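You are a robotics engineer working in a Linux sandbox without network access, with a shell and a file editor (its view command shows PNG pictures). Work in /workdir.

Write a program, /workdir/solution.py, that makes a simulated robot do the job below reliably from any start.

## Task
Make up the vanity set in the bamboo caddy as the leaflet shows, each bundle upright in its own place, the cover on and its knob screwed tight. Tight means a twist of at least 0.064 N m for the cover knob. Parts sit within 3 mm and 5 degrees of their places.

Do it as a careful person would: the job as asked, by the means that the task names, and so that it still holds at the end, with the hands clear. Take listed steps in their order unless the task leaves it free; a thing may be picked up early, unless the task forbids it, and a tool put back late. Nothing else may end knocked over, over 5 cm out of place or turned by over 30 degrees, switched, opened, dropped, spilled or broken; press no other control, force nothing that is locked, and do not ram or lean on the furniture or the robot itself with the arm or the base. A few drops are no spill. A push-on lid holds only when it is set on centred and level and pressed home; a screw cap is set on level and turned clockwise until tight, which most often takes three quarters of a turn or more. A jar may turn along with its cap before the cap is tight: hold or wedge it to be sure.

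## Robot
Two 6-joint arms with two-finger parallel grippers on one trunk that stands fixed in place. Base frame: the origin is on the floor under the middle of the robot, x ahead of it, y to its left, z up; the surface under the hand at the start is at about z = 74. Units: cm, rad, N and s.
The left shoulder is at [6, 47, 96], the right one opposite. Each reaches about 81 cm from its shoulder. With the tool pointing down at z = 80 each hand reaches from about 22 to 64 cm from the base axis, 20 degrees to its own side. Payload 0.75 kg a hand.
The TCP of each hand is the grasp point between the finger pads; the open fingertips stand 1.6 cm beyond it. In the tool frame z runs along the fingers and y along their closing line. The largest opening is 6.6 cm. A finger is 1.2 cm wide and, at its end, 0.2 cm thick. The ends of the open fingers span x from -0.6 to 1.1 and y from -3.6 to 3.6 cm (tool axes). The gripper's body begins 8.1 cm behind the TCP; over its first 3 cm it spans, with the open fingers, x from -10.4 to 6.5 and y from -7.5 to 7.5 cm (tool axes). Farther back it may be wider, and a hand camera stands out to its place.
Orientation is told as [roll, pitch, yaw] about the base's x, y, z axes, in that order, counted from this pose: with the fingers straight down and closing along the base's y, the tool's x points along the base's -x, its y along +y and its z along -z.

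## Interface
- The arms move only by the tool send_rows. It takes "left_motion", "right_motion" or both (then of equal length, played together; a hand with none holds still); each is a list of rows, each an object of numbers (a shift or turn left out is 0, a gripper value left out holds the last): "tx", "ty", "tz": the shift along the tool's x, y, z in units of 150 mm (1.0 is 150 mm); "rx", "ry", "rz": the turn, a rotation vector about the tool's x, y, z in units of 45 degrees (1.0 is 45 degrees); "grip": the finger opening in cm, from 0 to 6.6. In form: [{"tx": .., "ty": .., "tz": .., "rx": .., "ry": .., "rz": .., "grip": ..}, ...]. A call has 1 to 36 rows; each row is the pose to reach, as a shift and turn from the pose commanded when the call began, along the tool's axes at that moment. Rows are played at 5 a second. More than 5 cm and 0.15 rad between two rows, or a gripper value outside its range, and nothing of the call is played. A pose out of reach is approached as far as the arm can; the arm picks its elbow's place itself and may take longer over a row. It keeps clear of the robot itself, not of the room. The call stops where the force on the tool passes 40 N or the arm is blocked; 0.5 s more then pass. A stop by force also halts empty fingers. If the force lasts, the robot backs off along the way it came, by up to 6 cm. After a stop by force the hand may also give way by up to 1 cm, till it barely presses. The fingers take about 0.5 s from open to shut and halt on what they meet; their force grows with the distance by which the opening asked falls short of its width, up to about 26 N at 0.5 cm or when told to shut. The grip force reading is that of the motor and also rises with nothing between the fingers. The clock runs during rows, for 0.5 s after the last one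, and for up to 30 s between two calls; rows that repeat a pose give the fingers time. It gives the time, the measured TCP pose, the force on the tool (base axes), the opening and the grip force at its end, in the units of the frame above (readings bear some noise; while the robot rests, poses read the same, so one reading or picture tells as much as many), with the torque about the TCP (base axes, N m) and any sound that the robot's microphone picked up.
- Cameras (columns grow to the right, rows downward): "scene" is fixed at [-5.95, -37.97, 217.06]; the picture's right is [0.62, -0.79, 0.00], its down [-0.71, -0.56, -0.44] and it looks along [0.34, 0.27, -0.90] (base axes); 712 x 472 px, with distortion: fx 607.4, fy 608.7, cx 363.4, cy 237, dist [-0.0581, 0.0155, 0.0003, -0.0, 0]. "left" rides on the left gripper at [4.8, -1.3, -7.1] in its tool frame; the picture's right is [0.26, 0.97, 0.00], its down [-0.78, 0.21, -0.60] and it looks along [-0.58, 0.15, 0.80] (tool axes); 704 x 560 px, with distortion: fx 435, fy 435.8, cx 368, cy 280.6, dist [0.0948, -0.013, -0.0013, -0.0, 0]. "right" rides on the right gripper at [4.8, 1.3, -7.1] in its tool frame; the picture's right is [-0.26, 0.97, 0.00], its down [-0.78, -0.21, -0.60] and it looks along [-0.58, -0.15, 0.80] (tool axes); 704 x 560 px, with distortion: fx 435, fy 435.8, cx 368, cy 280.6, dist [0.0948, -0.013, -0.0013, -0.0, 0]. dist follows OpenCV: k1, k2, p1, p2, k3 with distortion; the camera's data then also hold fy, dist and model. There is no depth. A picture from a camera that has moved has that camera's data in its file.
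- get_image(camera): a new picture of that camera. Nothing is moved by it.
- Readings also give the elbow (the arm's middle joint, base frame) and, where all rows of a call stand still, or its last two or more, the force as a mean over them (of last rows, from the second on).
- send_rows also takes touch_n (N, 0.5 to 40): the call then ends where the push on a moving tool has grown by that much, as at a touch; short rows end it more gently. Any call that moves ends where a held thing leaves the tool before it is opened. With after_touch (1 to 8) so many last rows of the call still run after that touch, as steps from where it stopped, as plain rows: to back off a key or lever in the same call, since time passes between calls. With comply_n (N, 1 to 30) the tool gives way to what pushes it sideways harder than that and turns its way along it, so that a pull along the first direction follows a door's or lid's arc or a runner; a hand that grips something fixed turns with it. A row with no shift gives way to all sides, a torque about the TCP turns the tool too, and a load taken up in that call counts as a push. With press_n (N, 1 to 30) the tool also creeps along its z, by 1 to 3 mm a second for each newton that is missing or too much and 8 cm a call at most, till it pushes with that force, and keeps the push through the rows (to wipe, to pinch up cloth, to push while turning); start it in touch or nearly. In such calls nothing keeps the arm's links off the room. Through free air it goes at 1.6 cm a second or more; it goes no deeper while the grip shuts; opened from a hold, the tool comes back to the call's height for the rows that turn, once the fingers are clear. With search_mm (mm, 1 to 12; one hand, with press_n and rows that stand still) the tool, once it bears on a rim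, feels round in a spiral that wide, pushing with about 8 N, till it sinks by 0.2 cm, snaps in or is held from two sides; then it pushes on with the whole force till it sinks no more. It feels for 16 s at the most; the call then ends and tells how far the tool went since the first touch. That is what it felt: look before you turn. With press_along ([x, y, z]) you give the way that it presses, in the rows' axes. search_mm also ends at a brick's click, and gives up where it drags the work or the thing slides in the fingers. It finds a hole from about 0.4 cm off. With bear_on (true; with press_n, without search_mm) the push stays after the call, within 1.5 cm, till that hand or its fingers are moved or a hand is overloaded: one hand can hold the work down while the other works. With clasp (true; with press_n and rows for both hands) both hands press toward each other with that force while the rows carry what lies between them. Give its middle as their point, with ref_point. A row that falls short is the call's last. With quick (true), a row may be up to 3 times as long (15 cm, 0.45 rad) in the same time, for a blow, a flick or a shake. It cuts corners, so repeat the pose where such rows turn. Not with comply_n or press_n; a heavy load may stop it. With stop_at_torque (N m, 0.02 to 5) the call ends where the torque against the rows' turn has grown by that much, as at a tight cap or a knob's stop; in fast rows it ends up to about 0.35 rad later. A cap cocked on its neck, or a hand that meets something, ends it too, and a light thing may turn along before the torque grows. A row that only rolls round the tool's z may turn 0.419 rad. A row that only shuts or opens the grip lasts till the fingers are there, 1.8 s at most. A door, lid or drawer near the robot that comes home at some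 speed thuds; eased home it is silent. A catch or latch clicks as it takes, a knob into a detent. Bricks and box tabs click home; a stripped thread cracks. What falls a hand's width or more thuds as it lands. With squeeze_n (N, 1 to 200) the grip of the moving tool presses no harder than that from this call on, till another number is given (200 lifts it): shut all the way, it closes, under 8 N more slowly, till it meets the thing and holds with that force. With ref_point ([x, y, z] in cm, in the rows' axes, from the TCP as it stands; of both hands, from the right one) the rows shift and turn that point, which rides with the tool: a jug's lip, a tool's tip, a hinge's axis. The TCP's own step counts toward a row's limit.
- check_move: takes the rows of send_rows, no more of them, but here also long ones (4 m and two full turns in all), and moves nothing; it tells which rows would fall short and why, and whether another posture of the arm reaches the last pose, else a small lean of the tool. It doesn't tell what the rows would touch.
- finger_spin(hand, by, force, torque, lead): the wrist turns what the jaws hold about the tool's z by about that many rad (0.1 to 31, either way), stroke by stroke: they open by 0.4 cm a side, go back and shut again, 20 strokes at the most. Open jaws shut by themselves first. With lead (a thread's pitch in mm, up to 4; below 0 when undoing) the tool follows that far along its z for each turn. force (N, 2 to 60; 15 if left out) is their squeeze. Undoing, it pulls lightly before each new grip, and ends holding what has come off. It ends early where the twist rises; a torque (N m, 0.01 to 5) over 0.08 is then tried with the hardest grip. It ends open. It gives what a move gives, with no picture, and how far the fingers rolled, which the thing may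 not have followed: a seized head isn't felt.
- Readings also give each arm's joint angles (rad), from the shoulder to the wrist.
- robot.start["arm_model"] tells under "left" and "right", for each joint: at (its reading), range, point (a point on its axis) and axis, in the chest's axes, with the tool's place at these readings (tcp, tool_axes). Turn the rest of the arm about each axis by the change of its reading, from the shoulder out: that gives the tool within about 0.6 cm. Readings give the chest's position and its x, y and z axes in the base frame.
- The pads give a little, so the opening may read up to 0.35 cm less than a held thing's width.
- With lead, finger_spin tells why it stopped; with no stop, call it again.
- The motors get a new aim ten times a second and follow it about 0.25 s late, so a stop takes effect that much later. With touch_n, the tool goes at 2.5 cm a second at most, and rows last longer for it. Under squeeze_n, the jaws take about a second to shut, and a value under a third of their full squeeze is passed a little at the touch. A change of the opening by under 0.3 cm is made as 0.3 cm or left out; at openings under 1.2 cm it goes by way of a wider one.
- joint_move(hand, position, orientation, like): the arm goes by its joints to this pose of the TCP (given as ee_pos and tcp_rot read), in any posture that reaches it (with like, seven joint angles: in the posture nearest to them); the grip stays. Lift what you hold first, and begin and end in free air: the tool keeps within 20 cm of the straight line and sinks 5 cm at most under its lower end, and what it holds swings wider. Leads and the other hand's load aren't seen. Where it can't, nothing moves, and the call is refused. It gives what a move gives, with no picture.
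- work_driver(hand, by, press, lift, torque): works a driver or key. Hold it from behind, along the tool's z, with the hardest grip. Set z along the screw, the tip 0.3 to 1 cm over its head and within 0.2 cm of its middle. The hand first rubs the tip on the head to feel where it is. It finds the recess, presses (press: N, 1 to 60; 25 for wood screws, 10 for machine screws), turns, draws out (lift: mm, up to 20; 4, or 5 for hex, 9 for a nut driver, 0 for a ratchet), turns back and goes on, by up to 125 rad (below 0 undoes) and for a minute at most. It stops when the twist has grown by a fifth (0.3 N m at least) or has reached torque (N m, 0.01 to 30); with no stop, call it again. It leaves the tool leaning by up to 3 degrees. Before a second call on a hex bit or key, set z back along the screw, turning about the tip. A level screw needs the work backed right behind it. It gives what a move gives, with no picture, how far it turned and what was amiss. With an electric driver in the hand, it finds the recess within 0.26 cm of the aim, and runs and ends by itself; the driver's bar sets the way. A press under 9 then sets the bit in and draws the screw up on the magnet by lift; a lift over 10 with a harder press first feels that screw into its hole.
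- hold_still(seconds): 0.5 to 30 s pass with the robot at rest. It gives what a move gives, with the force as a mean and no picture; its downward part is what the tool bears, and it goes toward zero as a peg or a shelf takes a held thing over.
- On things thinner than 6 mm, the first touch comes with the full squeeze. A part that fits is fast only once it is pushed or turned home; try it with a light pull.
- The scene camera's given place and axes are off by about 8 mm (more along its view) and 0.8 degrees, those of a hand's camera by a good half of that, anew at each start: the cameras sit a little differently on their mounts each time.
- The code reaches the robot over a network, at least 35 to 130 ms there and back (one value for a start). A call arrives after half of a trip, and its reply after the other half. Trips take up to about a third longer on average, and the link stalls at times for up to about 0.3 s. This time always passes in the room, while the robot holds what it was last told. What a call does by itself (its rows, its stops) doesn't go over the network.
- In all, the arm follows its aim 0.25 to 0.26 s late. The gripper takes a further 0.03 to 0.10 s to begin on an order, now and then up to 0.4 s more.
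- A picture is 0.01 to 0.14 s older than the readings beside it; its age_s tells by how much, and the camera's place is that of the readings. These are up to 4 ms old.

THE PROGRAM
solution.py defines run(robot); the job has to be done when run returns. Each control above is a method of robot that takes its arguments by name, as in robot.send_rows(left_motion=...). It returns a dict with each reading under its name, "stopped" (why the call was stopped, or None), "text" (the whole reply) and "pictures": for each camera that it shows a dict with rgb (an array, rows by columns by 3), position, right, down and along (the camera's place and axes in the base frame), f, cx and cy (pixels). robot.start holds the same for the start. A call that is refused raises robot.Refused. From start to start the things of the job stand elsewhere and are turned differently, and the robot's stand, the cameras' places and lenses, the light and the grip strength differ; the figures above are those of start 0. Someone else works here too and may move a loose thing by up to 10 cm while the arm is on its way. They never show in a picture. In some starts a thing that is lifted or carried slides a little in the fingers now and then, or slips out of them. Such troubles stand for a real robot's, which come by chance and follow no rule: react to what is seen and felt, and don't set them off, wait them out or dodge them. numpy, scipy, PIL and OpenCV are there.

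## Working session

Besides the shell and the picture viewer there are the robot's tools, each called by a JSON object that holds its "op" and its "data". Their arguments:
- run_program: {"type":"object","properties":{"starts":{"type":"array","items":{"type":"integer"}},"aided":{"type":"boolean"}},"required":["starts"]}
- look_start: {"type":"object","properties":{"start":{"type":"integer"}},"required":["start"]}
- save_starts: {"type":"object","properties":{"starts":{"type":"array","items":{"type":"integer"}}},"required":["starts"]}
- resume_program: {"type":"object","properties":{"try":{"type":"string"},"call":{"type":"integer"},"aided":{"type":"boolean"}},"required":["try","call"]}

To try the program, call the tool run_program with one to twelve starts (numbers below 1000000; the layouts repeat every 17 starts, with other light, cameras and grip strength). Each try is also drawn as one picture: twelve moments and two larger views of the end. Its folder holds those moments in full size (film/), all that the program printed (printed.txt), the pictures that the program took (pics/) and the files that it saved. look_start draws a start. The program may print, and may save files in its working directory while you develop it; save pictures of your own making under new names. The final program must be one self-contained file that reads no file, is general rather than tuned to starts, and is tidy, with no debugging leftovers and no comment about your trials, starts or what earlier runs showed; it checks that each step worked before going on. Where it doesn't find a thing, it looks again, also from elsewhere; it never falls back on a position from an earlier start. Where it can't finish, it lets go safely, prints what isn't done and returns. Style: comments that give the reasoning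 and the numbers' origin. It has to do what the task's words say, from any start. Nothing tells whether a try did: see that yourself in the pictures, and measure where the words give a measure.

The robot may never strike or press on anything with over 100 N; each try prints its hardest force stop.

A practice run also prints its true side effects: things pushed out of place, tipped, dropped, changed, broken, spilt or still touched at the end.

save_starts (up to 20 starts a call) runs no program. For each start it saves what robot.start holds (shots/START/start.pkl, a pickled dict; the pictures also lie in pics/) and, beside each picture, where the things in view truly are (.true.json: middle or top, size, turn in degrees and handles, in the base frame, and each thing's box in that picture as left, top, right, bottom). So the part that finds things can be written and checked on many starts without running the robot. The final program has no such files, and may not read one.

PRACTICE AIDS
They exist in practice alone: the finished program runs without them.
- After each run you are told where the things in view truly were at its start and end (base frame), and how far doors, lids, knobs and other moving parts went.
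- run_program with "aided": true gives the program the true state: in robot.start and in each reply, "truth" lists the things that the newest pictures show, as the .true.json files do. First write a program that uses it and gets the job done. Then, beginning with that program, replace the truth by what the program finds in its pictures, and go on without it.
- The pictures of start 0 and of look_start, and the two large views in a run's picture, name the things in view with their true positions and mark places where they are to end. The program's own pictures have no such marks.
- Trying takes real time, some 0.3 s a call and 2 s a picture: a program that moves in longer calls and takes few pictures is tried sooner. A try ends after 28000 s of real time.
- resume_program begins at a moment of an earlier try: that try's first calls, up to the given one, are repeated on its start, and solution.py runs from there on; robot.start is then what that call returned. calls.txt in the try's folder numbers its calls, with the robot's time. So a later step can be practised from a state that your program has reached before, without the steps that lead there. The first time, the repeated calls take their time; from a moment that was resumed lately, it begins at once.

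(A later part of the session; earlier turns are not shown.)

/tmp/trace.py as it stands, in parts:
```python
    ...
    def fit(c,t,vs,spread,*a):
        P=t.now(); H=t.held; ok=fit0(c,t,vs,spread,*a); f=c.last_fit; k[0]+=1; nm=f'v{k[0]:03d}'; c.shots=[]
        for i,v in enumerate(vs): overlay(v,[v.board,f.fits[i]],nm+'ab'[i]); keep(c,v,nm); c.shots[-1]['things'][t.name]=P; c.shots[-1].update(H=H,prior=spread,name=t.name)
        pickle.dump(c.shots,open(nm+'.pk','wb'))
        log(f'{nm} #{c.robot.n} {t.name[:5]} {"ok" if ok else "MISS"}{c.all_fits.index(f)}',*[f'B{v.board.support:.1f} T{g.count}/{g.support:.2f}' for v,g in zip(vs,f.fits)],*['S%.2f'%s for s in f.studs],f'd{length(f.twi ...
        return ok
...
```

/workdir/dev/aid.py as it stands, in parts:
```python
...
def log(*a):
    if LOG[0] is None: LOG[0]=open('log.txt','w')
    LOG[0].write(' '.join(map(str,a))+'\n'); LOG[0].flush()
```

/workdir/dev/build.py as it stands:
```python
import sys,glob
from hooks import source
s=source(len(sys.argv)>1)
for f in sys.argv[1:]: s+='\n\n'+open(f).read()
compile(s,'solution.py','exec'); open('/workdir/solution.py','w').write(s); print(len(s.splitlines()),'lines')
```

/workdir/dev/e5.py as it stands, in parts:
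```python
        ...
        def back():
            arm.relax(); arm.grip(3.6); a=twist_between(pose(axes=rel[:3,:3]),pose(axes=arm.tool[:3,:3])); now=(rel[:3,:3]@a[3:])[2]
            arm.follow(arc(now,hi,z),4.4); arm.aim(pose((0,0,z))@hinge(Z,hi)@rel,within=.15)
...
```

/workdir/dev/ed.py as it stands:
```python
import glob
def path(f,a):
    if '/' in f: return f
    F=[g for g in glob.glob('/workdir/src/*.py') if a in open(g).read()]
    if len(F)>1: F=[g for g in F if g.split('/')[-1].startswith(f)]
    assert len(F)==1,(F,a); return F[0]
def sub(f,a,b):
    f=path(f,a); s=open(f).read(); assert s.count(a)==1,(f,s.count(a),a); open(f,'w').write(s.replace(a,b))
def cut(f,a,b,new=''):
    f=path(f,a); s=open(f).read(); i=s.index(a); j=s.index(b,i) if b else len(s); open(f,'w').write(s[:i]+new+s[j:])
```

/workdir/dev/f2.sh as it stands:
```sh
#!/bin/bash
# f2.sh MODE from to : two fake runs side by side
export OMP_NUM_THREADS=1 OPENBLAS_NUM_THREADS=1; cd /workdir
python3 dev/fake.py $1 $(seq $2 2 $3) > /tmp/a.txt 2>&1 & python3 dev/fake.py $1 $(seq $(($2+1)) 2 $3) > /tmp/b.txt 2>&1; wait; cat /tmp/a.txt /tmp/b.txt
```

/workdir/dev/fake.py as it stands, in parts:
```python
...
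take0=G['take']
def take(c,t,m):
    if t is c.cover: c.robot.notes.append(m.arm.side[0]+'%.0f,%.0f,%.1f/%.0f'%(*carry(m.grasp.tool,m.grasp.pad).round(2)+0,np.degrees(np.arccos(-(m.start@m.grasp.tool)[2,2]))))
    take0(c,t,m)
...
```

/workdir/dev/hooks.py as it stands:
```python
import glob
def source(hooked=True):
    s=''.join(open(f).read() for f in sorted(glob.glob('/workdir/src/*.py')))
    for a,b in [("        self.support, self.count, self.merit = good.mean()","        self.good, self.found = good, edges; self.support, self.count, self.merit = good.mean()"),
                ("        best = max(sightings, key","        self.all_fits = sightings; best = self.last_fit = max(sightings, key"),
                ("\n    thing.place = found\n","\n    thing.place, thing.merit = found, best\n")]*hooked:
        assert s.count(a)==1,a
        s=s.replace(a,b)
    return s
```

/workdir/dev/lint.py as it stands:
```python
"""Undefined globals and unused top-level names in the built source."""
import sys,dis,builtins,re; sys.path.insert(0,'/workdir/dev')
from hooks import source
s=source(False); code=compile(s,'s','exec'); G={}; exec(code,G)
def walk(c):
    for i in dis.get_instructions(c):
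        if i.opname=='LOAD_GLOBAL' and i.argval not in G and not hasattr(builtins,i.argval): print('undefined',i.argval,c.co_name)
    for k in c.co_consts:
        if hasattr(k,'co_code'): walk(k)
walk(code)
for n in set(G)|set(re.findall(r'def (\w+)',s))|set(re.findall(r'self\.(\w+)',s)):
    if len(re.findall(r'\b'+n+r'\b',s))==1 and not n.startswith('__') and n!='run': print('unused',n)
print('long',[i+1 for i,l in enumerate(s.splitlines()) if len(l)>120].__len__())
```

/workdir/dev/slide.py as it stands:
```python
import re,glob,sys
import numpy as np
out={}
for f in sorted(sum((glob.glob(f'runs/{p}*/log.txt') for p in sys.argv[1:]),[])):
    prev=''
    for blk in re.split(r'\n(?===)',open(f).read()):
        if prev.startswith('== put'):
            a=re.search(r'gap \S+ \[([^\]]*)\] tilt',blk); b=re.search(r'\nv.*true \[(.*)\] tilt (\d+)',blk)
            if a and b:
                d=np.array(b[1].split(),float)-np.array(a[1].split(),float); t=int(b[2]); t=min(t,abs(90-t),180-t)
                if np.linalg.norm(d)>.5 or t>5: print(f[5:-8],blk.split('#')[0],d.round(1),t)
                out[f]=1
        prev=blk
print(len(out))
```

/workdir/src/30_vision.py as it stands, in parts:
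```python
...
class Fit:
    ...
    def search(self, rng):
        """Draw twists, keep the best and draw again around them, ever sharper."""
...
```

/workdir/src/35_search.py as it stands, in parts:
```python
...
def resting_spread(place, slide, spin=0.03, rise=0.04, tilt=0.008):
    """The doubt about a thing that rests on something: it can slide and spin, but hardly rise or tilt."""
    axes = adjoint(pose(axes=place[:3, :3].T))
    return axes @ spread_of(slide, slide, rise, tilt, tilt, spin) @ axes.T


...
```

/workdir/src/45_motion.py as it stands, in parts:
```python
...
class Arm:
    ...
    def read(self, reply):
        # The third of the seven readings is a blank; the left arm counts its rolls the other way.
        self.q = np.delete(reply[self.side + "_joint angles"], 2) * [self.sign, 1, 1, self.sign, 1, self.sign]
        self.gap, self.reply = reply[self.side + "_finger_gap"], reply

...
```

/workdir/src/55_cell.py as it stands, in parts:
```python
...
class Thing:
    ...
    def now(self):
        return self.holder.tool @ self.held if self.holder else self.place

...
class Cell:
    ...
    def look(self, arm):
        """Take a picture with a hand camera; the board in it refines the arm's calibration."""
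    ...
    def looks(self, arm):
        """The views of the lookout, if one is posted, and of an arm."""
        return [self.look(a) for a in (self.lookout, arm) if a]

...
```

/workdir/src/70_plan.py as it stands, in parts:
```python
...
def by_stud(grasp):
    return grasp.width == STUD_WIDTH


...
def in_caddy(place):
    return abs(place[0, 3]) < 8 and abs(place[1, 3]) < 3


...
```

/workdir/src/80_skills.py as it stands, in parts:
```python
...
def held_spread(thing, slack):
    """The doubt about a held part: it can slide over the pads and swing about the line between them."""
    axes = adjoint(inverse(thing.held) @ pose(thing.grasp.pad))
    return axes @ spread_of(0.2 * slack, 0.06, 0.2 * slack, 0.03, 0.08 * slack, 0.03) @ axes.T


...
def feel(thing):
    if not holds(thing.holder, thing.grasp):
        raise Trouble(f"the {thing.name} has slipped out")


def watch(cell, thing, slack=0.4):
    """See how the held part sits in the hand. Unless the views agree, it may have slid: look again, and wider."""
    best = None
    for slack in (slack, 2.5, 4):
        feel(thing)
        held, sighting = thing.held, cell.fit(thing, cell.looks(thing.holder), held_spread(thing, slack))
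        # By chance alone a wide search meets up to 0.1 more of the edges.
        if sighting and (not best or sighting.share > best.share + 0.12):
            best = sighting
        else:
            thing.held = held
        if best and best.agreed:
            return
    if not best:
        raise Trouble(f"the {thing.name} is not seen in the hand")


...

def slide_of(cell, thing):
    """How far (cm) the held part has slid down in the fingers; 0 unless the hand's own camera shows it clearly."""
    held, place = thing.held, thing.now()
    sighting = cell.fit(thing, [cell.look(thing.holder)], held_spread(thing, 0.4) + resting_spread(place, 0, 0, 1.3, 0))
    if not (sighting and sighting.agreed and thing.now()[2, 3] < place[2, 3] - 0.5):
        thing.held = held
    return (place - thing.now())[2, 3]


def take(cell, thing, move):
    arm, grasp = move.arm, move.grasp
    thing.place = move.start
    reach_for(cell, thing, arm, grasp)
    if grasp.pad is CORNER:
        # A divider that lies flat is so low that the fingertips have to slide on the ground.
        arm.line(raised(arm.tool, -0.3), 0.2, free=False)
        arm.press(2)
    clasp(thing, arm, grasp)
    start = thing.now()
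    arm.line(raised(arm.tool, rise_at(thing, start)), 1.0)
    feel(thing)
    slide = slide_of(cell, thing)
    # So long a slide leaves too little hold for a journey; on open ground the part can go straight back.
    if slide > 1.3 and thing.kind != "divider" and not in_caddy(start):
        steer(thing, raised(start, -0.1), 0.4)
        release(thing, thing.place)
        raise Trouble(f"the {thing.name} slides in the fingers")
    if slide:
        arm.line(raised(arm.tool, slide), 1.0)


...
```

```bash
cd /workdir; cat > dev/lift.py <<'E'
import re,glob,sys
import numpy as np
n=0
for f in sorted(sum((glob.glob(f'runs/{p}*/log.txt') for p in sys.argv[1:]),[])):
    for blk in re.split(r'\n(?===)',open(f).read()):
        if not blk.startswith('== take'): continue
        L=blk.splitlines(); vs=[i for i,l in enumerate(L) if l[0]=='v']
        if len(vs)<3: continue
        i=vs[2]; n+=1
        a=[m for l in L[:i] if (m:=re.search(r'gap \S+ \[([^\]]*)\] tilt',l))][-1]; b=re.search(r'd[\d.]+/\d+ \[([^\]]*)\].*true \[(.*)\]',L[i])
        if not b: print(f,L[i]); continue
        p,e,t=(np.array(x.split(),float) for x in (a[1],b[1],b[2]))
        if abs(e-p)[2]>.3 or abs(t-p)[2]>.3 or 'MISS' in L[i]: print(f[5:-8],L[i][:52],'seen %.2f true %.2f'%((p-e)[2],(p-t)[2]),'ACT' if len(L)>i+1 else '')
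print(n)
E
python3 dev/lift.py 058; python3 dev/slot2.py 058; python3 dev/slide.py 058; grep -B22 -A25 "not seen in the hand" runs/058_start170067/log.txt | cut -c1-210
```

```text
058_start170054 v003 #45 left  ok0 B0.9 T111/0.82 d0.53/1 [14.79  5. seen 0.53 true -0.06 ACT
058_start170060 v003 #49 left  ok1 B0.9 T62/0.74 d1.03/1 [14.93  5.0 seen -1.02 true 0.00 ACT
058_start170060 v039 #229 pad s ok1 B0.8 T157/0.62 d0.45/3 [-12.89   seen -0.40 true -0.43 ACT
058_start170061 v035 #200 pad s ok1 B0.8 T165/0.77 d0.29/0 [-5.72 -7 seen -0.28 true -0.41 ACT
058_start170063 v011 #97 right ok1 B0.8 T95/0.74 d0.45/5 [20.84  5.0 seen 0.41 true -0.12 ACT
058_start170063 v052 #298 black ok0 B0.8 T73/0.66 d0.49/2 [ 1.39 -7. seen -0.48 true -0.01 ACT
058_start170063 v063 #341 black ok0 B0.8 T74/0.62 d0.43/2 [ 4.86  0. seen -0.43 true -0.01 ACT
058_start170064 v003 #44 left  ok0 B0.9 T107/0.85 d0.67/1 [14.91  4. seen 0.67 true -0.01 ACT
058_start170064 v029 #179 pad s ok0 B0.9 T168/0.73 d0.20/1 [-13.17   seen -0.21 true -0.51 ACT
058_start170065 v003 #44 left  ok1 B0.7 T103/0.63 d1.40/1 [15.14  5. seen 1.36 true -0.19 ACT
058_start170065 v013 #87 right ok0 B0.8 T108/0.79 d0.61/1 [20.88  5. seen 0.61 true -0.02 ACT
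058_start170066 v040 #254 black ok0 B1.0 T193/0.62 d0.06/1 [  8.82 - seen 0.00 true -0.31 ACT
058_start170067 v048 #259 cover ok1 B1.0 T99/0.62 S0.00 d0.37/2 [ 5. seen 0.34 true 0.15 ACT
058_start170068 v068 #326 black ok1 B0.8 T154/0.54 d0.44/2 [ 5.02 -0 seen -0.42 true -0.43 ACT
058_start170069 v011 #86 right ok1 B0.8 T110/0.67 d0.68/1 [20.94  5. seen 0.66 true -0.06 ACT
058_start170070 v003 #44 left  ok1 B0.9 T62/0.77 d1.17/2 [14.94  5.0 seen -1.18 true -0.14 ACT
058_start170070 v011 #89 right ok1 B0.8 T89/0.75 d0.57/1 [20.8   5.0 seen 0.53 true -0.10 ACT
058_start76 v035 #212 pad s ok1 B0.6 T111/0.63 d0.32/1 [-33.33   seen -0.31 true -0.36 ACT
058_start76 v041 #235 pad s ok1 B0.9 T146/0.72 d0.28/1 [-24.08   seen -0.25 true -0.31 ACT
107
runs/058_start170066/log.txt no steer v006 #65 left  ok0 B0.9 T121/0.80 B0.8 T107/0.78 d0.18/5 [-2.46 -0.65  9.24] tilt(4.5,-10.2) yaw -0.7 | true [-2.55 -0.72  9.3 ] tilt 11 yaw 0
058_start170069 r 103 [-2.21 -2.23  0.15  0.07  0.2   4.09  3.65  1.    0.    0.1 ] 
27
26
[-2.26 -2.23  0.13  0.09 -0.17  4.03  3.61  0.    0.    0.1 ]
[0.06 0.07 0.11 0.08 0.2  0.09 0.15 0.   0.   0.07]
058_start170054 == plan left divider  [0.2 0.  0.6] 2
058_start170054 == plan right divider  [ 0.1 -0.  -0.5] 1
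058_start170061 == plan pink bundle  [ 0.   0.  -0.8] 1
058_start170064 == plan left divider  [ 0.  -0.1  0.6] 1
058_start170065 == plan left divider  [-0.2  0.   1.5] 1
058_start170065 == plan right divider  [0.  0.  0.7] 1
058_start170067 == plan left divider  [ 0.1 -0.  -0.6] 1
058_start170069 == plan right divider  [ 0.1 -0.   0.7] 1
058_start170070 == plan right divider  [-0.1  0.1  0.6] 2
058_start76 == plan pad stack  [-0.2 -0.1 -0.9] 4
12
     #254 r n9 q2 1.11 lag[-3 -1  7  3  5  0] F[-5. -3. -0.] M0.04 gap 2.97 [ 5.8  15.27  6.78] 
     #255 r n3 q2 1.11 lag[-3 24  3 -1 11  7] F[ 0.  0. -2.] M-0.04 gap 2.97 [ 5.77 15.28  6.94] 
     #256 r n3 q2 1.10 lag[-2 25 -2 -3 12  7] F[2. 1. 1.] M0.02 gap 0.50 [ 5.68 15.35  7.05] 
     #257 r n2 q2 1.10 lag[-2 24 -2 -3 12  7] F[ 2.  2. -1.] M0.03 gap 0.50 [ 5.67 15.36  7.12] 
     #258 r n9 q2 1.08 lag[-2 33  7  5 12 -1] F[-0.  0. -4.] M-0.01 gap 0.50 [ 5.52 15.36  5.35] tilt(-0.3,0.3) yaw 6.2 
v048 #259 cover ok1 B1.0 T99/0.62 S0.00 d0.37/2 [ 5.43 15.29  5.01] tilt(1.0,2.0) yaw 6.6 | true [ 5.44 15.42  5.2 ] tilt 0 yaw 6
     #260 r n3 q2 1.08 lag[-2 33  7  5 12 -1] F[ 0.  1. -4.] M0.02 gap 0.50 [ 5.52 15.37  5.36] tilt(-0.3,0.3) yaw 6.2 
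== put cover #260 t494
== plan cover #260 t494
  -> right 7.4 w0.58 34d 35d stop [-6.  11.   2.9] tilt(0.0,0.0) yaw -0.0
     #261 r n12 q2 0.72 lag[-4  6 -7 10 17 -8] F[-6. -6. -1.] M0.02 gap 0.50 [-6.05 10.99  5.92] tilt(0.0,0.2) yaw 0.2 
     #262 l n18 q2 1.12 lag[-3  1  3 -5  2 -8] F[-5.  1. -1.] M0.05 gap 6.58 [-24.09  10.58  18.32] 
v049 #264 cover ok0 B0.8 T181/0.83 B1.0 T101/0.22 S0.00 S0.00 d0.07/1 [-6.   10.98  5.86] tilt(-1.1,0.4) yaw -0.2 | true [-6.02 11.02  5.7 ] tilt 0 yaw 0
v050 #266 cover ok0 B0.8 T178/0.88 B1.0 T103/0.17 S0.00 S0.00 d0.02/0 [-6.01 10.99  5.85] tilt(-1.0,0.2) yaw -0.3 | true [-6.02 11.02  5.7 ] tilt 0 yaw 0
v051 #268 cover ok1 B0.8 T175/0.83 B1.0 T106/0.67 S0.00 S0.00 d0.58/1 [-6.   10.88  5.28] tilt(-0.3,1.4) yaw -0.4 | true [-6.02 11.02  5.7 ] tilt 0 yaw 0
== set_down cover #268 t502
     #269 r n6 q2 0.77 lag[ -2   8 -25   5  24   1] F[ 1.  1. -0.] M-0.02 gap 0.50 [-6.15 10.92  3.64] tilt(0.1,0.4) yaw -0.3 
     #270 r n7 q2 0.78 lag[  6   6 -21   3  21   3] F[ 0.  1. -0.] M0.01 gap 0.50 [-6.1  10.99  2.85] tilt(-0.2,-0.1) yaw 0.3 
v052 #272 cover MISS0 B0.8 T170/0.51 B0.9 T107/0.66 S0.00 S0.00 d0.02/0 [-6.1  10.99  2.85] tilt(-0.2,-0.1) yaw 0.3 | true [-6.12 11.12  3.4 ] tilt 1 yaw 0
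v053 #274 cover MISS0 B0.8 T170/0.55 B1.0 T106/0.66 S0.00 S0.00 d0.02/0 [-6.1  10.99  2.85] tilt(-0.2,-0.1) yaw 0.3 | true [-6.12 11.12  3.4 ] tilt 1 yaw 0
v054 #276 cover MISS0 B0.8 T169/0.56 B0.9 T104/0.63 S0.00 S0.00 d0.08/1 [-6.1  10.99  2.85] tilt(-0.2,-0.1) yaw 0.3 | true [-6.12 11.12  3.4 ] tilt 1 yaw 0
     #277 r n9 q2 0.74 lag[ 4 38 -9 -1 18  8] F[-1. -1. -3.] M-0.03 gap 0.50 [-5.97 11.14  5.65] tilt(-0.5,-0.0) yaw 0.2 
!! the cover is not seen in the hand
== recover  #277 t513
== put cover #277 t513
== plan cover #277 t513
  -> right 6.6 w0.58 35d 36d stop [-6.  11.   2.9] tilt(0.0,0.0) yaw -0.0
     #278 l n18 q2 2.10 lag[ 14   6  -4 -19  -1  16] F[ 2. -0.  0.] M-0.03 gap 6.58 [-43.87 -12.91  27.01] 
     #279 r n3 q2 0.74 lag[  2  42 -30   4  25  -7] F[ 6.  8. -3.] M0.03 gap 0.50 [-5.94 11.15  5.66] tilt(-0.2,0.2) yaw 0.1 
     #280 l n17 q2 1.62 lag[-1  0  9 -4  7 -1] F[-2.  1.  1.] M-0.01 gap 6.58 [-20.2    7.03  15.19] 
v055 #282 cover ok2 B0.8 T105/0.77 B1.0 T183/0.90 S0.00 S0.00 d0.22/2 [-6.11 11.27  5.59] tilt(1.3,-0.8) yaw 0.7 | true [-6.01 11.22  6.1 ] tilt 1 yaw 0
== set_down cover #282 t523
     #283 r n6 q2 0.71 lag[ -2   9 -14   2  20  -2] F[-3. -4. -1.] M-0.01 gap 0.50 [-6.1  11.08  3.81] tilt(-0.0,-0.2) yaw 0.1 
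     #284 r n3 q2 0.71 lag[ -2  36 -29  -1  27  -2] F[ 5.  6. -3.] M0.06 gap 0.50 [-6.05 11.04  3.71] tilt(-0.2,-0.0) yaw 0.1 
     #285 r n7 q2 0.72 lag[ -2   6 -26  -1  24   0] F[1. 1. 0.] M0.04 gap 0.50 [-6.1  11.05  3.02] tilt(0.1,-0.1) yaw -0.1 
v056 #287 cover ok0 B0.7 T166/0.82 B0.9 T106/0.91 S0.00 S0.00 d0.03/0 [-6.09 11.08  3.02] tilt(-0.1,-0.4) yaw 0.1 | true [-6.02 11.02  3.6 ] tilt 1 yaw 0
     #288 r n3 q2 0.72 lag[ -2   6 -26   4  19   0] F[2. 1. 1.] M0.04 gap 3.00 [-5.9  10.75  7.78] 
     #289 r n13 q2 1.04 lag[ -4  32 -20   2  14  -3] F[ 5.  6. -1.] M0.01 gap 3.00 [-3.05  7.91 14.08] 
== seen_at_rest cover #289 t534
v057 #291 cover ok0 B0.8 T215/0.83 B1.0 T129/0.90 S0.52 S0.55 d0.14/1 [-5.96 11.04  2.89] tilt(0.0,-0.8) yaw -0.5 | true [-5.92 11.01  2.9 ] tilt 0 yaw -1
== advance  #291 t534
== inspect  #291 t534
     #292 l n17 q2 2.10 lag[ 17   4  -1 -21  -6  16] F[ 3. -1.  1.] M-0.05 gap 6.58 [-43.86 -12.96  27.02] 
     #293 r n10 q2 1.46 lag[ -5  19 -16   4   7  -7] F[ 3.  5. -0.] M0.09 gap 6.58 [ 5.16 -6.54 17.55] 
     #295 r n17 q2 2.11 lag[ -7   2  -2  14  -3 -11] F[3. 1. 2.] M-0.03 gap 6.58 [ 40.92 -15.8   26.88] 
     #296 l n17 q2 1.62 lag[ 3 -5  9 -2  9 -2] F[-3.  2.  1.] M0.01 gap 6.58 [-7.19 -5.16 16.84] 
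v058 #297 pink  ok0 B0.8 T98/0.71 B0.8 T161/0.76 d0.08/0 [-5.01  0.11  4.4 ] tilt(0.1,-0.1) yaw 0.1 | true [-5.    0.07  4.3 ] tilt 0 yaw 59
v059 #297 pad s ok0 B0.8 T102/0.94 B0.8 T91/0.93 d0.04/1 [-0.04  0.1   3.93] tilt(-0.0,-0.4) yaw 1.2 | true [-0.1  0.1  4. ] tilt 0 yaw -43
```

```bash
cd /workdir && grep -B14 -A30 "held thing left" runs/058_start170068/log.txt | cut -c1-210 | head -70; grep -B22 -A8 "catches" runs/058_start76/log.txt | cut -c1-200
```

```text
v085 #389 knob ok0 B0.8 T158/0.82 d0.03/0 [-15.7   -4.19   1.3 ] tilt(0.0,0.1) yaw -44.8 | true [-15.79  -4.19   1.3 ] tilt 0 yaw 68
     #390 l n6 q2 1.21 lag[  3  -7  -8   2   1 -15] F[0. 1. 1.] M0.02 gap 4.57 [-16.82  -2.98   4.53] 
     #391 l n9 q2 1.23 lag[  5  -3 -20  -1  10  -6] F[1. 0. 1.] M0.0 gap 4.57 [-15.59  -4.01   1.8 ] 
     #392 l n3 q2 1.23 lag[  3  21 -19  -1   6  -5] F[ 4. -2. -1.] M-0.01 gap 4.57 [-15.53  -4.07   1.7 ] 
     #393 l n3 q2 1.24 lag[ -5  21 -16  -1   5  -5] F[ 2. -3. -2.] M0.08 gap 4.57 [-15.6   -4.18   1.58] 
     #394 l n3 q2 1.24 lag[ -5  21 -16  -1   5  -5] F[ 2. -2. -0.] M0.06 gap 2.66 [-15.6   -4.18   1.58] 
     #395 l n2 q2 1.24 lag[ -5  21 -16  -1   5  -5] F[ 4. -1. -0.] M0.08 gap 2.66 [-15.6   -4.18   1.58] 
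     #396 l n9 q2 1.23 lag[-5 23  1 -3  1  2] F[-0. -0. -3.] M0.0 gap 2.66 [-15.69  -4.13   4.05] tilt(0.3,0.4) yaw -44.7 
v086 #397 knob ok0 B0.8 T178/0.69 d0.03/1 [-15.67  -4.15   4.03] tilt(1.1,-0.6) yaw -44.9 | true [-15.79  -4.19   4.  ] tilt 0 yaw 68
     #398 l n3 q2 1.23 lag[-3 23  1 -3  1  2] F[ 0.  0. -2.] M0.0 gap 2.66 [-15.77  -4.07   4.05] tilt(0.3,0.4) yaw -44.6 
== put knob #398 t720
== plan knob #398 t720
  -> left 0.7 w2.75 30d 30d goal
   SOUND ['heard: thud']
     #399 l n34 q2 1.19 lag[0 0 0 0 0 0] F[ 0.  0. -2.] M-0.03 gap 0.79 [-12.95  -1.43  12.75] tilt(2.9,-7.9) yaw -31.1 stopped in row 9 (left hand): the held thing left the tool; the commanded pose is now the 
!! stopped in row 9 (left hand): the held thing left the tool; the commanded pose is now the measured one
== recover  #399 t723
     #400 l n3 q2 1.19 lag[0 0 0 2 0 0] F[-1. -0.  0.] M0.01 gap 2.30 [-12.91  -1.49  13.  ] 
     #401 l n13 q2 1.10 lag[-2 21  5 -5  2 14] F[ 0.  0. -2.] M-0.02 gap 2.30 [-15.78  -0.41  20.16] 
== advance  #401 t728
== seek knob #401 t728
     #402 l n29 q2 2.11 lag[ 14  -6   7 -20  -8  26] F[ 3. -2.  2.] M-0.05 gap 2.30 [-46.45 -21.05  27.19] 
     #404 l n18 q2 1.49 lag[  4 -12  16   4  -3 -10] F[-2.  4. -2.] M0.05 gap 6.59 [-19.55 -10.25  24.17] 
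     #406 l n18 q2 0.95 lag[ 4 -1  2  7  4 -9] F[-1.  6. -0.] M0.0 gap 6.59 [ -8.4  -12.49  19.7 ] 
     #408 l n21 q2 0.86 lag[-4 15  3  1  3  7] F[ 0. -0. -2.] M-0.07 gap 6.59 [-22.85   1.15  18.77] 
     #410 l n26 q2 1.62 lag[-5 15 -5 -7  1 12] F[ 5. -2. -1.] M-0.09 gap 6.59 [-22.42  -0.85  16.01] 
== locate knob #411 t754
  -> 0.56 [-11.94   2.81   1.3 ] tilt(-0.0,0.0) yaw -74.1
== advance  #411 t754
== inspect  #411 t754
     #412 l n10 q2 1.55 lag[  3 -10   7   5   2  -9] F[-2.  2.  1.] M-0.03 gap 6.59 [-11.41  -1.43  14.78] 
     #414 l n17 q2 2.11 lag[ 11  -5   5 -21  -9  13] F[ 2. -0.  2.] M0.04 gap 6.59 [-46.46 -20.84  27.14] 
     #415 r n15 q2 1.63 lag[-9 -3 -6  0  9 12] F[-2. -2. -1.] M0.0 gap 6.59 [ 7.72 -2.72 16.5 ] 
v087 #416 pink  ok0 B0.8 T161/0.53 B0.7 T140/0.51 d0.05/0 [-4.97  0.02  4.38] tilt(-0.4,-0.1) yaw 14.8 | true [-5.02 -0.04  4.3 ] tilt 0 yaw 224
v088 #416 pad s ok0 B0.8 T69/0.97 B0.7 T87/0.72 d0.05/0 [0.04 0.08 3.92] tilt(-0.3,-0.2) yaw -1.6 | true [-0.  0.  4.] tilt 0 yaw 257
v089 #416 black ok0 B0.8 T112/0.54 B0.7 T162/0.20 d0.04/0 [5.03 0.   4.31] tilt(-0.1,-0.5) yaw 15.0 | true [ 4.92 -0.07  4.3 ] tilt 0 yaw 192
== advance  #416 t769
== plan knob #416 t769
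  -> left 9.1 w2.75 45d 45u stop [-24.     2.     1.37] tilt(49.6,-28.6) yaw -30.0
== take knob #416 t769
     #417 r n15 q2 2.10 lag[  1   3  -4  16 -10  -3] F[2. 0. 0.] M0.03 gap 6.59 [ 37.17 -13.37  27.2 ] 
     #418 l n24 q2 1.50 lag[ 4 -8  5 -4  9 -4] F[-4.  2.  2.] M0.0 gap 4.61 [-17.58   2.67   6.68] 
v090 #419 knob ok0 B0.7 T190/0.66 d0.12/0 [-12.07   2.8    1.32] tilt(-0.1,0.1) yaw 1.0 | true [-11.89   2.77   1.3 ] tilt 180 yaw 241
     #420 l n7 q2 1.45 lag[ 6 -6  0  2 11 -4] F[-3.  2.  2.] M-0.02 gap 4.61 [-15.7    2.85   4.53] 
v091 #421 knob ok0 B0.8 T202/0.58 d0.06/0 [-12.12   2.82   1.32] tilt(-0.4,0.2) yaw 0.9 | true [-11.89   2.77   1.3 ] tilt 180 yaw 241
     #422 l n5 q2 1.44 lag[ 4 -6  1  1  4 -2] F[-1.  0.  1.] M-0.02 gap 4.61 [-14.85   2.92   3.66] 
== put right divider #86 t194
== plan right divider #86 t194
  -> right 2.0 w4.3 45u 45u goal
     #87 r n15 q2 0.79 lag[-2  0  2 -3  4 -2] F[-4. -5.  1.] M0.02 gap 4.20 [ 2.43 -0.02  9.44] tilt(-0.2,-0.3) yaw 0.0 
     #88 l n15 q2 2.26 lag[ 7 -7 -8  9  2 -3] F[1. 0. 1.] M-0.04 gap 6.59 [-7.53 -8.86 16.77] 
v012 #90 right ok0 B0.9 T93/0.80 B0.8 T104/0.80 d0.05/0 [ 2.45 -0.01  9.47] tilt(-0.7,-0.4) yaw -0.2 | true [ 2.51 -0.06  9.5 ] tilt 1 yaw 0
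== insert_divider right divider #90 t202
     #91 r n13 q2 1.05 lag[ -6  32 -19 -15  15  13] F[ 5.  5. -2.] M0.04 gap 4.20 [ 2.63 -0.47  7.91] tilt(-0.6,-11.2) yaw 0.3 
     #92 r n3 q2 1.06 lag[-7 29 -9 -3  6  4] F[ 6.  5. -2.] M0.02 gap 4.20 [ 2.6  -0.47  8.02] tilt(-0.2,-11.2) yaw -0.1 
     #93 r n3 q2 1.06 lag[-7 30 -9 -3  6  5] F[ 2.  3. -2.] M-0.03 gap 4.20 [ 2.6  -0.47  8.02] tilt(-0.2,-11.2) yaw -0.1 
     #94 r n3 q2 1.06 lag[-8 28 -9 -4  6  5] F[ 5.  5. -2.] M-0.02 gap 4.20 [ 2.58 -0.45  8.16] tilt(-0.1,-11.3) yaw -0.1 
v013 #96 right ok0 B0.9 T95/0.65 B0.7 T102/0.88 d0.03/0 [ 2.56 -0.45  8.14] tilt(-0.2,-11.1) yaw 0.2 | true [ 2.56 -0.47  8.2 ] tilt 11 yaw 0
     #97 r n3 q2 1.07 lag[ -8  28 -13  -9  10  15] F[ 5.  4. -2.] M0.05 gap 4.20 [ 2.58 -0.42  7.96] tilt(-0.2,-11.2) yaw -0.2 
     #98 r n3 q2 1.07 lag[ -7  28 -13 -10  11  16] F[ 4.  4. -2.] M0.01 gap 4.20 [ 2.49 -0.53  7.96] tilt(-0.2,-11.2) yaw -0.1 
     #99 r n4 q2 1.08 lag[ -6  -4 -11  -9   8  12] F[1. 0. 2.] M0.04 gap 4.20 [ 2.44 -0.59  7.73] tilt(0.0,-11.6) yaw -0.0 
     #100 r n3 q2 1.09 lag[-1 -3 -7 -1  1  3] F[-1.  1.  2.] M-0.11 gap 4.20 [ 2.83 -0.82  7.04] tilt(-1.3,-12.1) yaw 0.9 
WALK #100 cad1 z77.0 cover (78.1, 8)
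     #101 r n7 q2 1.09 lag[ -1  -2  -7 -12   6   6] F[-2. -2.  2.] M0.05 gap 4.20 [ 2.68 -0.56  7.01] tilt(-0.2,-11.8) yaw 0.0 
     #102 r n9 q2 1.01 lag[-1 -2  1 -4  7 -4] F[-4. -5.  2.] M0.04 gap 4.20 [ 2.63 -0.47  7.2 ] tilt(-0.0,-7.2) yaw -0.0 
     #103 r n9 q2 0.95 lag[  0  -6   2 -11   5   2] F[-6. -6.  3.] M0.04 gap 4.20 [ 2.59 -0.22  7.06] tilt(0.1,-5.0) yaw -0.3 
     #104 r n3 q2 0.97 lag[ -1  -5 -17   9  -7   4] F[4. 4. 7.] M0.02 gap 4.20 [ 2.58 -0.3   6.96] tilt(-0.6,-6.1) yaw -0.1 
     #105 r n8 q2 0.95 lag[ -1  29   1 -13   5  10] F[ 0.  0. -2.] M-0.01 gap 4.20 [ 2.7  -0.18  9.25] tilt(-1.1,-6.1) yaw -0.4 
!! the right divider catches
v014 #107 right ok0 B0.9 T100/0.76 B0.8 T97/0.89 d0.09/3 [ 2.63 -0.18  9.26] tilt(1.6,-6.8) yaw -0.9 | true [ 2.59 -0.27  9.2 ] tilt 7 yaw 0
== plan right divider #107 t224
  -> right 2.2 w4.3 45u 43u goal
     #108 l n15 q2 2.10 lag[ 3  2 16 -9 -6 13] F[-0.  1. -1.] M-0.05 gap 6.59 [-33.08 -14.51  27.18] 
     #109 r n7 q2 0.71 lag[ 5  3 -6 -7  7  6] F[-6. -7.  0.] M0.02 gap 4.20 [2.37 0.02 9.7 ] tilt(0.0,-0.3) yaw -0.1 
     #110 l n16 q2 2.10 lag[ 7 -8 10 10  7 -6] F[-2.  2. -0.] M0.05 gap 6.59 [ -7.21 -10.83  18.9 ] 
v015 #112 right ok0 B0.9 T91/0.78 B0.8 T99/0.84 d0.04/0 [2.39 0.02 9.74] tilt(0.0,-0.7) yaw -0.2 | true [ 2.31 -0.04  9.8 ] tilt 0 yaw 0
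== insert_divider right divider #112 t234
     #113 r n12 q2 1.01 lag[ -8  28 -10  -4   7   8] F[ 4.  3. -2.] M-0.01 gap 4.20 [ 2.54 -0.48  8.19] tilt(-0.1,-11.3) yaw -0.1 
v016 #115 right ok0 B0.9 T89/0.69 B0.8 T99/0.87 d0.03/0 [ 2.53 -0.51  8.16] tilt(-0.0,-10.8) yaw -0.1 | true [ 2.45 -0.56  8.2 ] tilt 11 yaw 0
     #116 r n3 q2 1.02 lag[-5 26 -8 -8  5 18] F[ 4.  4. -2.] M-0.01 gap 4.20 [ 2.49 -0.58  7.94] tilt(-0.1,-11.2) yaw -0.4 
     #117 r n4 q2 1.03 lag[ -5  -4 -12  -6   8  12] F[1. 1. 2.] M0.03 gap 4.20 [ 2.42 -0.57  7.78] tilt(0.2,-11.5) yaw -0.1 
     #118 r n3 q2 1.04 lag[  0  -2 -12   4  -1   5] F[2. 3. 3.] M-0.06 gap 4.20 [ 2.66 -0.79  7.23] tilt(-0.7,-11.9) yaw 0.6 
     #119 r n4 q2 1.04 lag[ 1 -7 -8 -8 10 10] F[1. 0. 2.] M0.01 gap 4.20 [ 2.56 -0.68  7.3 ] tilt(0.1,-11.6) yaw 0.0 
     #120 r n3 q2 1.04 lag[ -3  -5 -13   3  -1   2] F[2. 1. 2.] M-0.05 gap 4.20 [ 2.76 -0.72  6.99] tilt(-0.8,-12.3) yaw 0.7 
     #121 r n10 q2 0.96 lag[-1 -5 10 -6  0 -5] F[-4. -5.  1.] M0.03 gap 4.20 [ 2.71 -0.46  7.12] tilt(-0.0,-7.3) yaw -0.2 
     #122 r n9 q2 0.88 lag[-2 -1 -9 -7 13  4] F[-5. -4.  3.] M0.09 gap 4.20 [ 2.57 -0.19  7.03] tilt(0.2,-4.8) yaw -0.2 
     #123 r n3 q2 0.89 lag[ -4  -2 -27   8   1   7] F[4. 5. 5.] M-0.02 gap 4.20 [ 2.61 -0.16  7.08] tilt(-0.3,-5.8) yaw 0.1 
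     #124 r n7 q2 0.86 lag[ -4  37 -10 -10  14   9] F[ 2.  0. -2.] M0.0 gap 4.20 [ 2.63 -0.15  9.18] tilt(-0.7,-5.5) yaw 0.2 
!! the right divider catches
v017 #126 right ok0 B0.9 T86/0.77 B0.7 T88/0.84 d0.10/3 [ 2.55 -0.1   9.22] tilt(2.4,-6.1) yaw -0.3 | true [ 2.5  -0.16  9.3 ] tilt 7 yaw 0
== plan right divider #126 t253
  -> right 2.7 w4.3 42u 39u goal
     #127 l n16 q2 2.09 lag[ 2  4 -3 -6 -8  9] F[ 2. -1.  0.] M0.06 gap 6.59 [-32.83 -14.04  27.65] 
     #128 r n7 q2 0.59 lag[  6   7 -16  -9  10  11] F[1. 1. 1.] M-0.01 gap 4.20 [2.32 0.05 9.75] tilt(0.1,-0.4) yaw -0.2 
     #129 l n17 q2 2.27 lag[  8  -1 -10   3   1   6] F[1. 1. 1.] M0.01 gap 6.59 [-9.31 -7.81 16.51] 
v018 #131 right ok0 B0.9 T99/0.79 B0.7 T89/0.88 d0.04/0 [2.35 0.05 9.78] tilt(0.1,-0.5) yaw -0.3 | true [ 2.31 -0.04  9.8 ] tilt 0 yaw 0
== insert_divider right divider #131 t264
```

```bash
cd /workdir && export OMP_NUM_THREADS=1 OPENBLAS_NUM_THREADS=1 && python3 - <<'E'
import sys; sys.path.insert(0,'dev')
from ed import *
cut('80','def slide_of(','def take(','''def slide_of(cell, thing):
    """How far (cm) the held part has slid down in the fingers; 0 unless the hand's own camera shows it clearly."""
    views, held, place = [cell.look(thing.holder)], thing.held, thing.now()
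    sighting = cell.fit(thing, views, held_spread(thing, 0.4) + resting_spread(place, 0, 0, 1.3, 0))
    slide = (place - thing.now())[2, 3]
    if sighting and sighting.agreed and slide > 0.6:
        return slide
    thing.held = held
    return 0


''')
sub('80','''    slide = slide_of(cell, thing)
    # So long a slide leaves too little hold for a journey; on open ground the part can go straight back.
    if slide > 1.3 and thing.kind != "divider" and not in_caddy(start):''','''    # The camera sees a divider end on, and the fingers hide a stud.
    slide = 0 if thing.kind == "divider" or by_stud(grasp) else slide_of(cell, thing)
    # A long slide leaves too little hold for a journey; on open ground the part can go straight back.
    if slide > 1.3 and not in_caddy(start):''')
sub('80','''    best = None
    for slack in (slack, 2.5, 4):
        feel(thing)
        held, sighting = thing.held, cell.fit(thing, cell.looks(thing.holder), held_spread(thing, slack))''','''    best, needed = None, 0.22 if by_stud(thing.grasp) else 0.32  # a hidden stud leaves only the faint edges
    for slack in (slack, 2.5, 4):
        feel(thing)
        held, sighting = thing.held, cell.fit(thing, cell.looks(thing.holder), held_spread(thing, slack), needed)''')
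E
python3 dev/lint.py; mkdir -p dev/bak/v059 && cp src/* dev/bak/v059/; dev/f2.sh m 0 16 | cut -c1-230; dev/f2.sh s 0 16 | cut -c1-230
```

```text
long 0
0 r0,0,-0.2/30 knob->[-16.7   0.8   1.3] z1 | the knob is not where it was; OK  [775s 16s]
2 l0,0,3.6/50 glide4.2 l0,0,-0.2/38 knob->[ 11.8 -12.5   1.3] z1 | the knob is not where it was; OK  [822s 11s]
4 r0,0,3.6/35 cover->[1.8 8.4 2.9] z1 r0,0,1.7/20 | the cover is not where it was; OK  [728s 9s]
6 black->[-19.2  -3.2   3.8] z1 l0,0,3.6/20 glide3.0 l0,0,-0.2/20 | the black bundle is not where it was; OK  [783s 16s]
8 r0,0,-0.9/19 cover->[34.3  9.   2. ] z1 r0,0,-0.9/10 l0,0,-0.2/10 | the cover is not where it was; OK  [838s 11s]
10 cover->[ 3.1 10.1  2.9] z1 r0,0,-0.2/30 r0,0,-0.2/38 | the cover is not where it was; OK  [796s 8s]
12 cover->[-8.2 11.   2.9] z1 r0,0,3.6/50 l0,0,3.6/50 glide4.2 r0,0,-0.2/30 | the cover is not where it was; OK  [869s 13s]
14 pink ->[-25.7  -6.1   3.8] z1 l0,0,-0.9/10 l0,0,-0.2/0 | the pink bundle is not where it was; OK  [803s 19s]
16 black->[-12.9  -4.1   3.8] z1 r0,0,3.6/35 glide3.0 l0,0,-0.2/30 | the black bundle is not where it was; OK  [784s 31s]
1 black->[  2.3 -10.2   3.8] z1 r0,0,3.6/50 glide4.2 l0,0,-0.2/30 | the black bundle is not where it was; OK  [823s 10s]
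3 l0,0,-0.2/38 knob->[  7.5 -11.1   1.3] z1 | the knob is not where it was; OK  [700s 6s]
5 l0,0,-0.2/30 cover->[-2.4  9.5  2.9] z1 l0,0,1.7/20 | the cover is not where it was; OK  [715s 6s]
7 r0,0,-0.2/38 knob->[30.2 -0.7  0.4] z1 | the knob is not where it was; OK  [713s 6s]
9 black->[-24.9  -6.3   3.8] z1 r0,0,3.6/35 glide4.2 r0,0,-0.2/20 | the black bundle is not where it was; OK  [838s 17s]
11 pink ->[-18.3   3.7   3.8] z1 l0,0,-0.2/10 | the pink bundle is not where it was; OK  [685s 6s]
13 r0,0,-0.2/30 knob->[-9.2 -5.9  1.3] z1 | the knob is not where it was; OK  [712s 7s]
15 l0,0,-0.2/20 knob->[19.  -5.8  1.3] z1 | the knob is not where it was; OK  [720s 6s]
Still running in the background as job /tmp/bash_jobs.1000/9c80e245e60a (pid 14802).
```

```bash
tail -17 /tmp/bash_jobs.1000/9c80e245e60a/stdout; cd /workdir; python3 dev/build.py dev/aid.py dev/trace.py
```

```text
0 r0,0,-0.2/30 cover->[ 1.3 -7.1  2.9] z0 r0,0,3.6/40 glide3.0 r0,0,-0.2/10 | the cover has slipped out; OK {'finger@put:cover': -0.9, 'finger@recover:': -0.9} [836s 20s]
2 l0,0,3.6/50 glide4.2 cover->[-12.7   8.4   2.9] z0 l4,2,0.0/30 r0,0,-0.2/52 | the cover has slipped out; OK  [855s 14s]
4 r0,0,3.6/35 glide3.0 r0,0,-0.2/30 cover->[1.5 9.2 2.9] z0 r4,2,0.0/30 r0,0,-0.2/52 | the cover has slipped out; OK {'finger@take:cover': -1.4, 'finger@recover:': -1.0} [845s 13s]
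6 pad s->[11.  -3.3  1.8] z0 l0,0,3.6/20 glide3.0 l0,0,-0.2/20 | the pad stack has slipped out; OK  [802s 20s]
8 r0,0,-0.9/19 cover->[19.4 11.4  2.9] z0 | the cover has slipped out; no arm can move the cover as needed x6; Not done: cover, knob.  [552s 26s]
10 r0,0,-0.2/30 cover->[3.7 8.8 2.9] z0 r4,-2,0.0/45 r0,0,-0.2/60 | the cover has slipped out; OK {'finger@put:cover': -1.7, 'finger@recover:': -1.0} [870s 13s]
12 black->[ 5.3 -8.1  3.8] z1 r0,0,3.6/50 glide4.2 r0,0,-0.2/30 | the black bundle has slipped out; OK  [854s 13s]
14 right->[ 3.5 -6.2  0.2] z0 | the right divider has slipped out; no arm can move the right divider as needed x6; Not done: right divider, pink bundle, pad stack, black bundle, cover, knob.  [234s 15s]
16 pad s->[ 2.1 -5.8  3.4] z1 r0,0,3.6/35 glide3.0 l0,0,-0.2/30 | the pad stack has slipped out; OK  [790s 33s]
1 pad s->[-12.1  11.9   1.8] z0 r0,0,3.6/50 glide4.2 l0,0,-0.2/30 | the pad stack has slipped out; OK  [818s 12s]
3 l0,0,-0.2/38 cover->[-2.2  9.3  3.8] z-1 l4,0,-0.4/49 l0,0,-0.2/60 | the cover has slipped out; OK {'finger@recover:': -2.0} [769s 10s]
5 black->[-4.2 -5.1  3.8] z1 l0,0,-0.2/30 | the black bundle has slipped out; OK  [721s 6s]
7 r0,0,-0.2/38 knob->[1.  4.6 1.3] z1 | the knob has slipped out; no arm can move the knob as needed x6; Not done: knob.  [533s 37s]
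9 pink ->[-4.6 -7.4  1.8] z0 r0,0,3.6/35 glide4.2 r0,0,-0.2/20 | the pink bundle has slipped out; OK  [858s 18s]
11 left ->[11.3  7.9  0.2] z0 | the left divider has slipped out; Not done: left divider, right divider, pink bundle, pad stack, black bundle, cover, knob.  [2132s 329s]
13 r0,0,-0.2/30 knob->[-2.2 -5.1  1.4] z0 | the knob has slipped out; no arm can move the knob as needed x6; Not done: knob.  [516s 28s]
15 l0,0,-0.2/20 knob->[2.  4.6 1.3] z1 | the knob has slipped out; no arm can move the knob as needed x6; Not done: knob.  [526s 41s]
2648 lines
```

```bash
cd /workdir && for f in runs/0[3-5]*/printed.txt; do if grep -q "left the tool\|slipped out" $f; then echo $f $(grep -c . $f) $(tail -3 $f | grep -o "Not done.*\|made up\|ABORT" | head -1); grep -B400 -m1 "left the tool\|slipped out" ${f%printed.txt}log.txt 2>/dev/null | grep "^== \(take\|put\|insert\|seat\|set_down\|screw\)" | tail -1;  grep -A60 -m1 "left the tool\|slipped out" ${f%printed.txt}log.txt 2>/dev/null | grep -A1 -m1 "== locate" | tail -1; fi; done; ls -d runs/0[3-5]* | sed 's/.*start//' | sort -u | wc -l
```

```text
runs/030_start46/printed.txt 6 ABORT
== set_down cover #279 t536
  -> 0.55 [2.88 6.59 2.9 ] tilt(0.0,0.0) yaw 0.2
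runs/032_start46/printed.txt 6 made up
== set_down pad stack #255 t485
  -> 0.60 [-11.99  -9.66   3.45] tilt(-0.0,-0.0) yaw 54.8
runs/032_start53/printed.txt 3 made up
== screw_knob  #393 t664
runs/043_start76/printed.txt 4 made up
== set_down cover #267 t512
  -> 0.61 [ 5.31 -8.97  2.9 ] tilt(0.0,0.0) yaw -2.8
runs/044_start101/printed.txt 4 made up
== set_down cover #365 t636
  -> 0.53 [-1.45 12.52  2.9 ] tilt(0.0,-0.0) yaw 0.3
runs/044_start82/printed.txt 4 made up
== set_down cover #163 t349
  -> 0.51 [-1.62 12.39  2.9 ] tilt(0.0,0.0) yaw -26.7
runs/045_start170003/printed.txt 2 made up
runs/045_start170004/printed.txt 10 made up
runs/045_start170008/printed.txt 12 Not done: cover, knob.
runs/050_start170013/printed.txt 5 made up
== seat_cover cover #303 t533
  -> 0.54 [13.66 14.63  2.9 ] tilt(0.0,0.0) yaw -25.6
runs/050_start170017/printed.txt 6 made up
== put knob #408 t698
  -> 0.56 [-10.07  -0.5    1.3 ] tilt(0.0,0.0) yaw 89.6
runs/051_start170029/printed.txt 4 made up
== insert_divider right divider #95 t201
  -> 0.42 [16.94  5.66  1.46] tilt(-57.3,0.7) yaw -0.8
runs/058_start170068/printed.txt 4 ABORT
== put knob #398 t720
  -> 0.56 [-11.94   2.81   1.3 ] tilt(-0.0,0.0) yaw -74.1
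80
```

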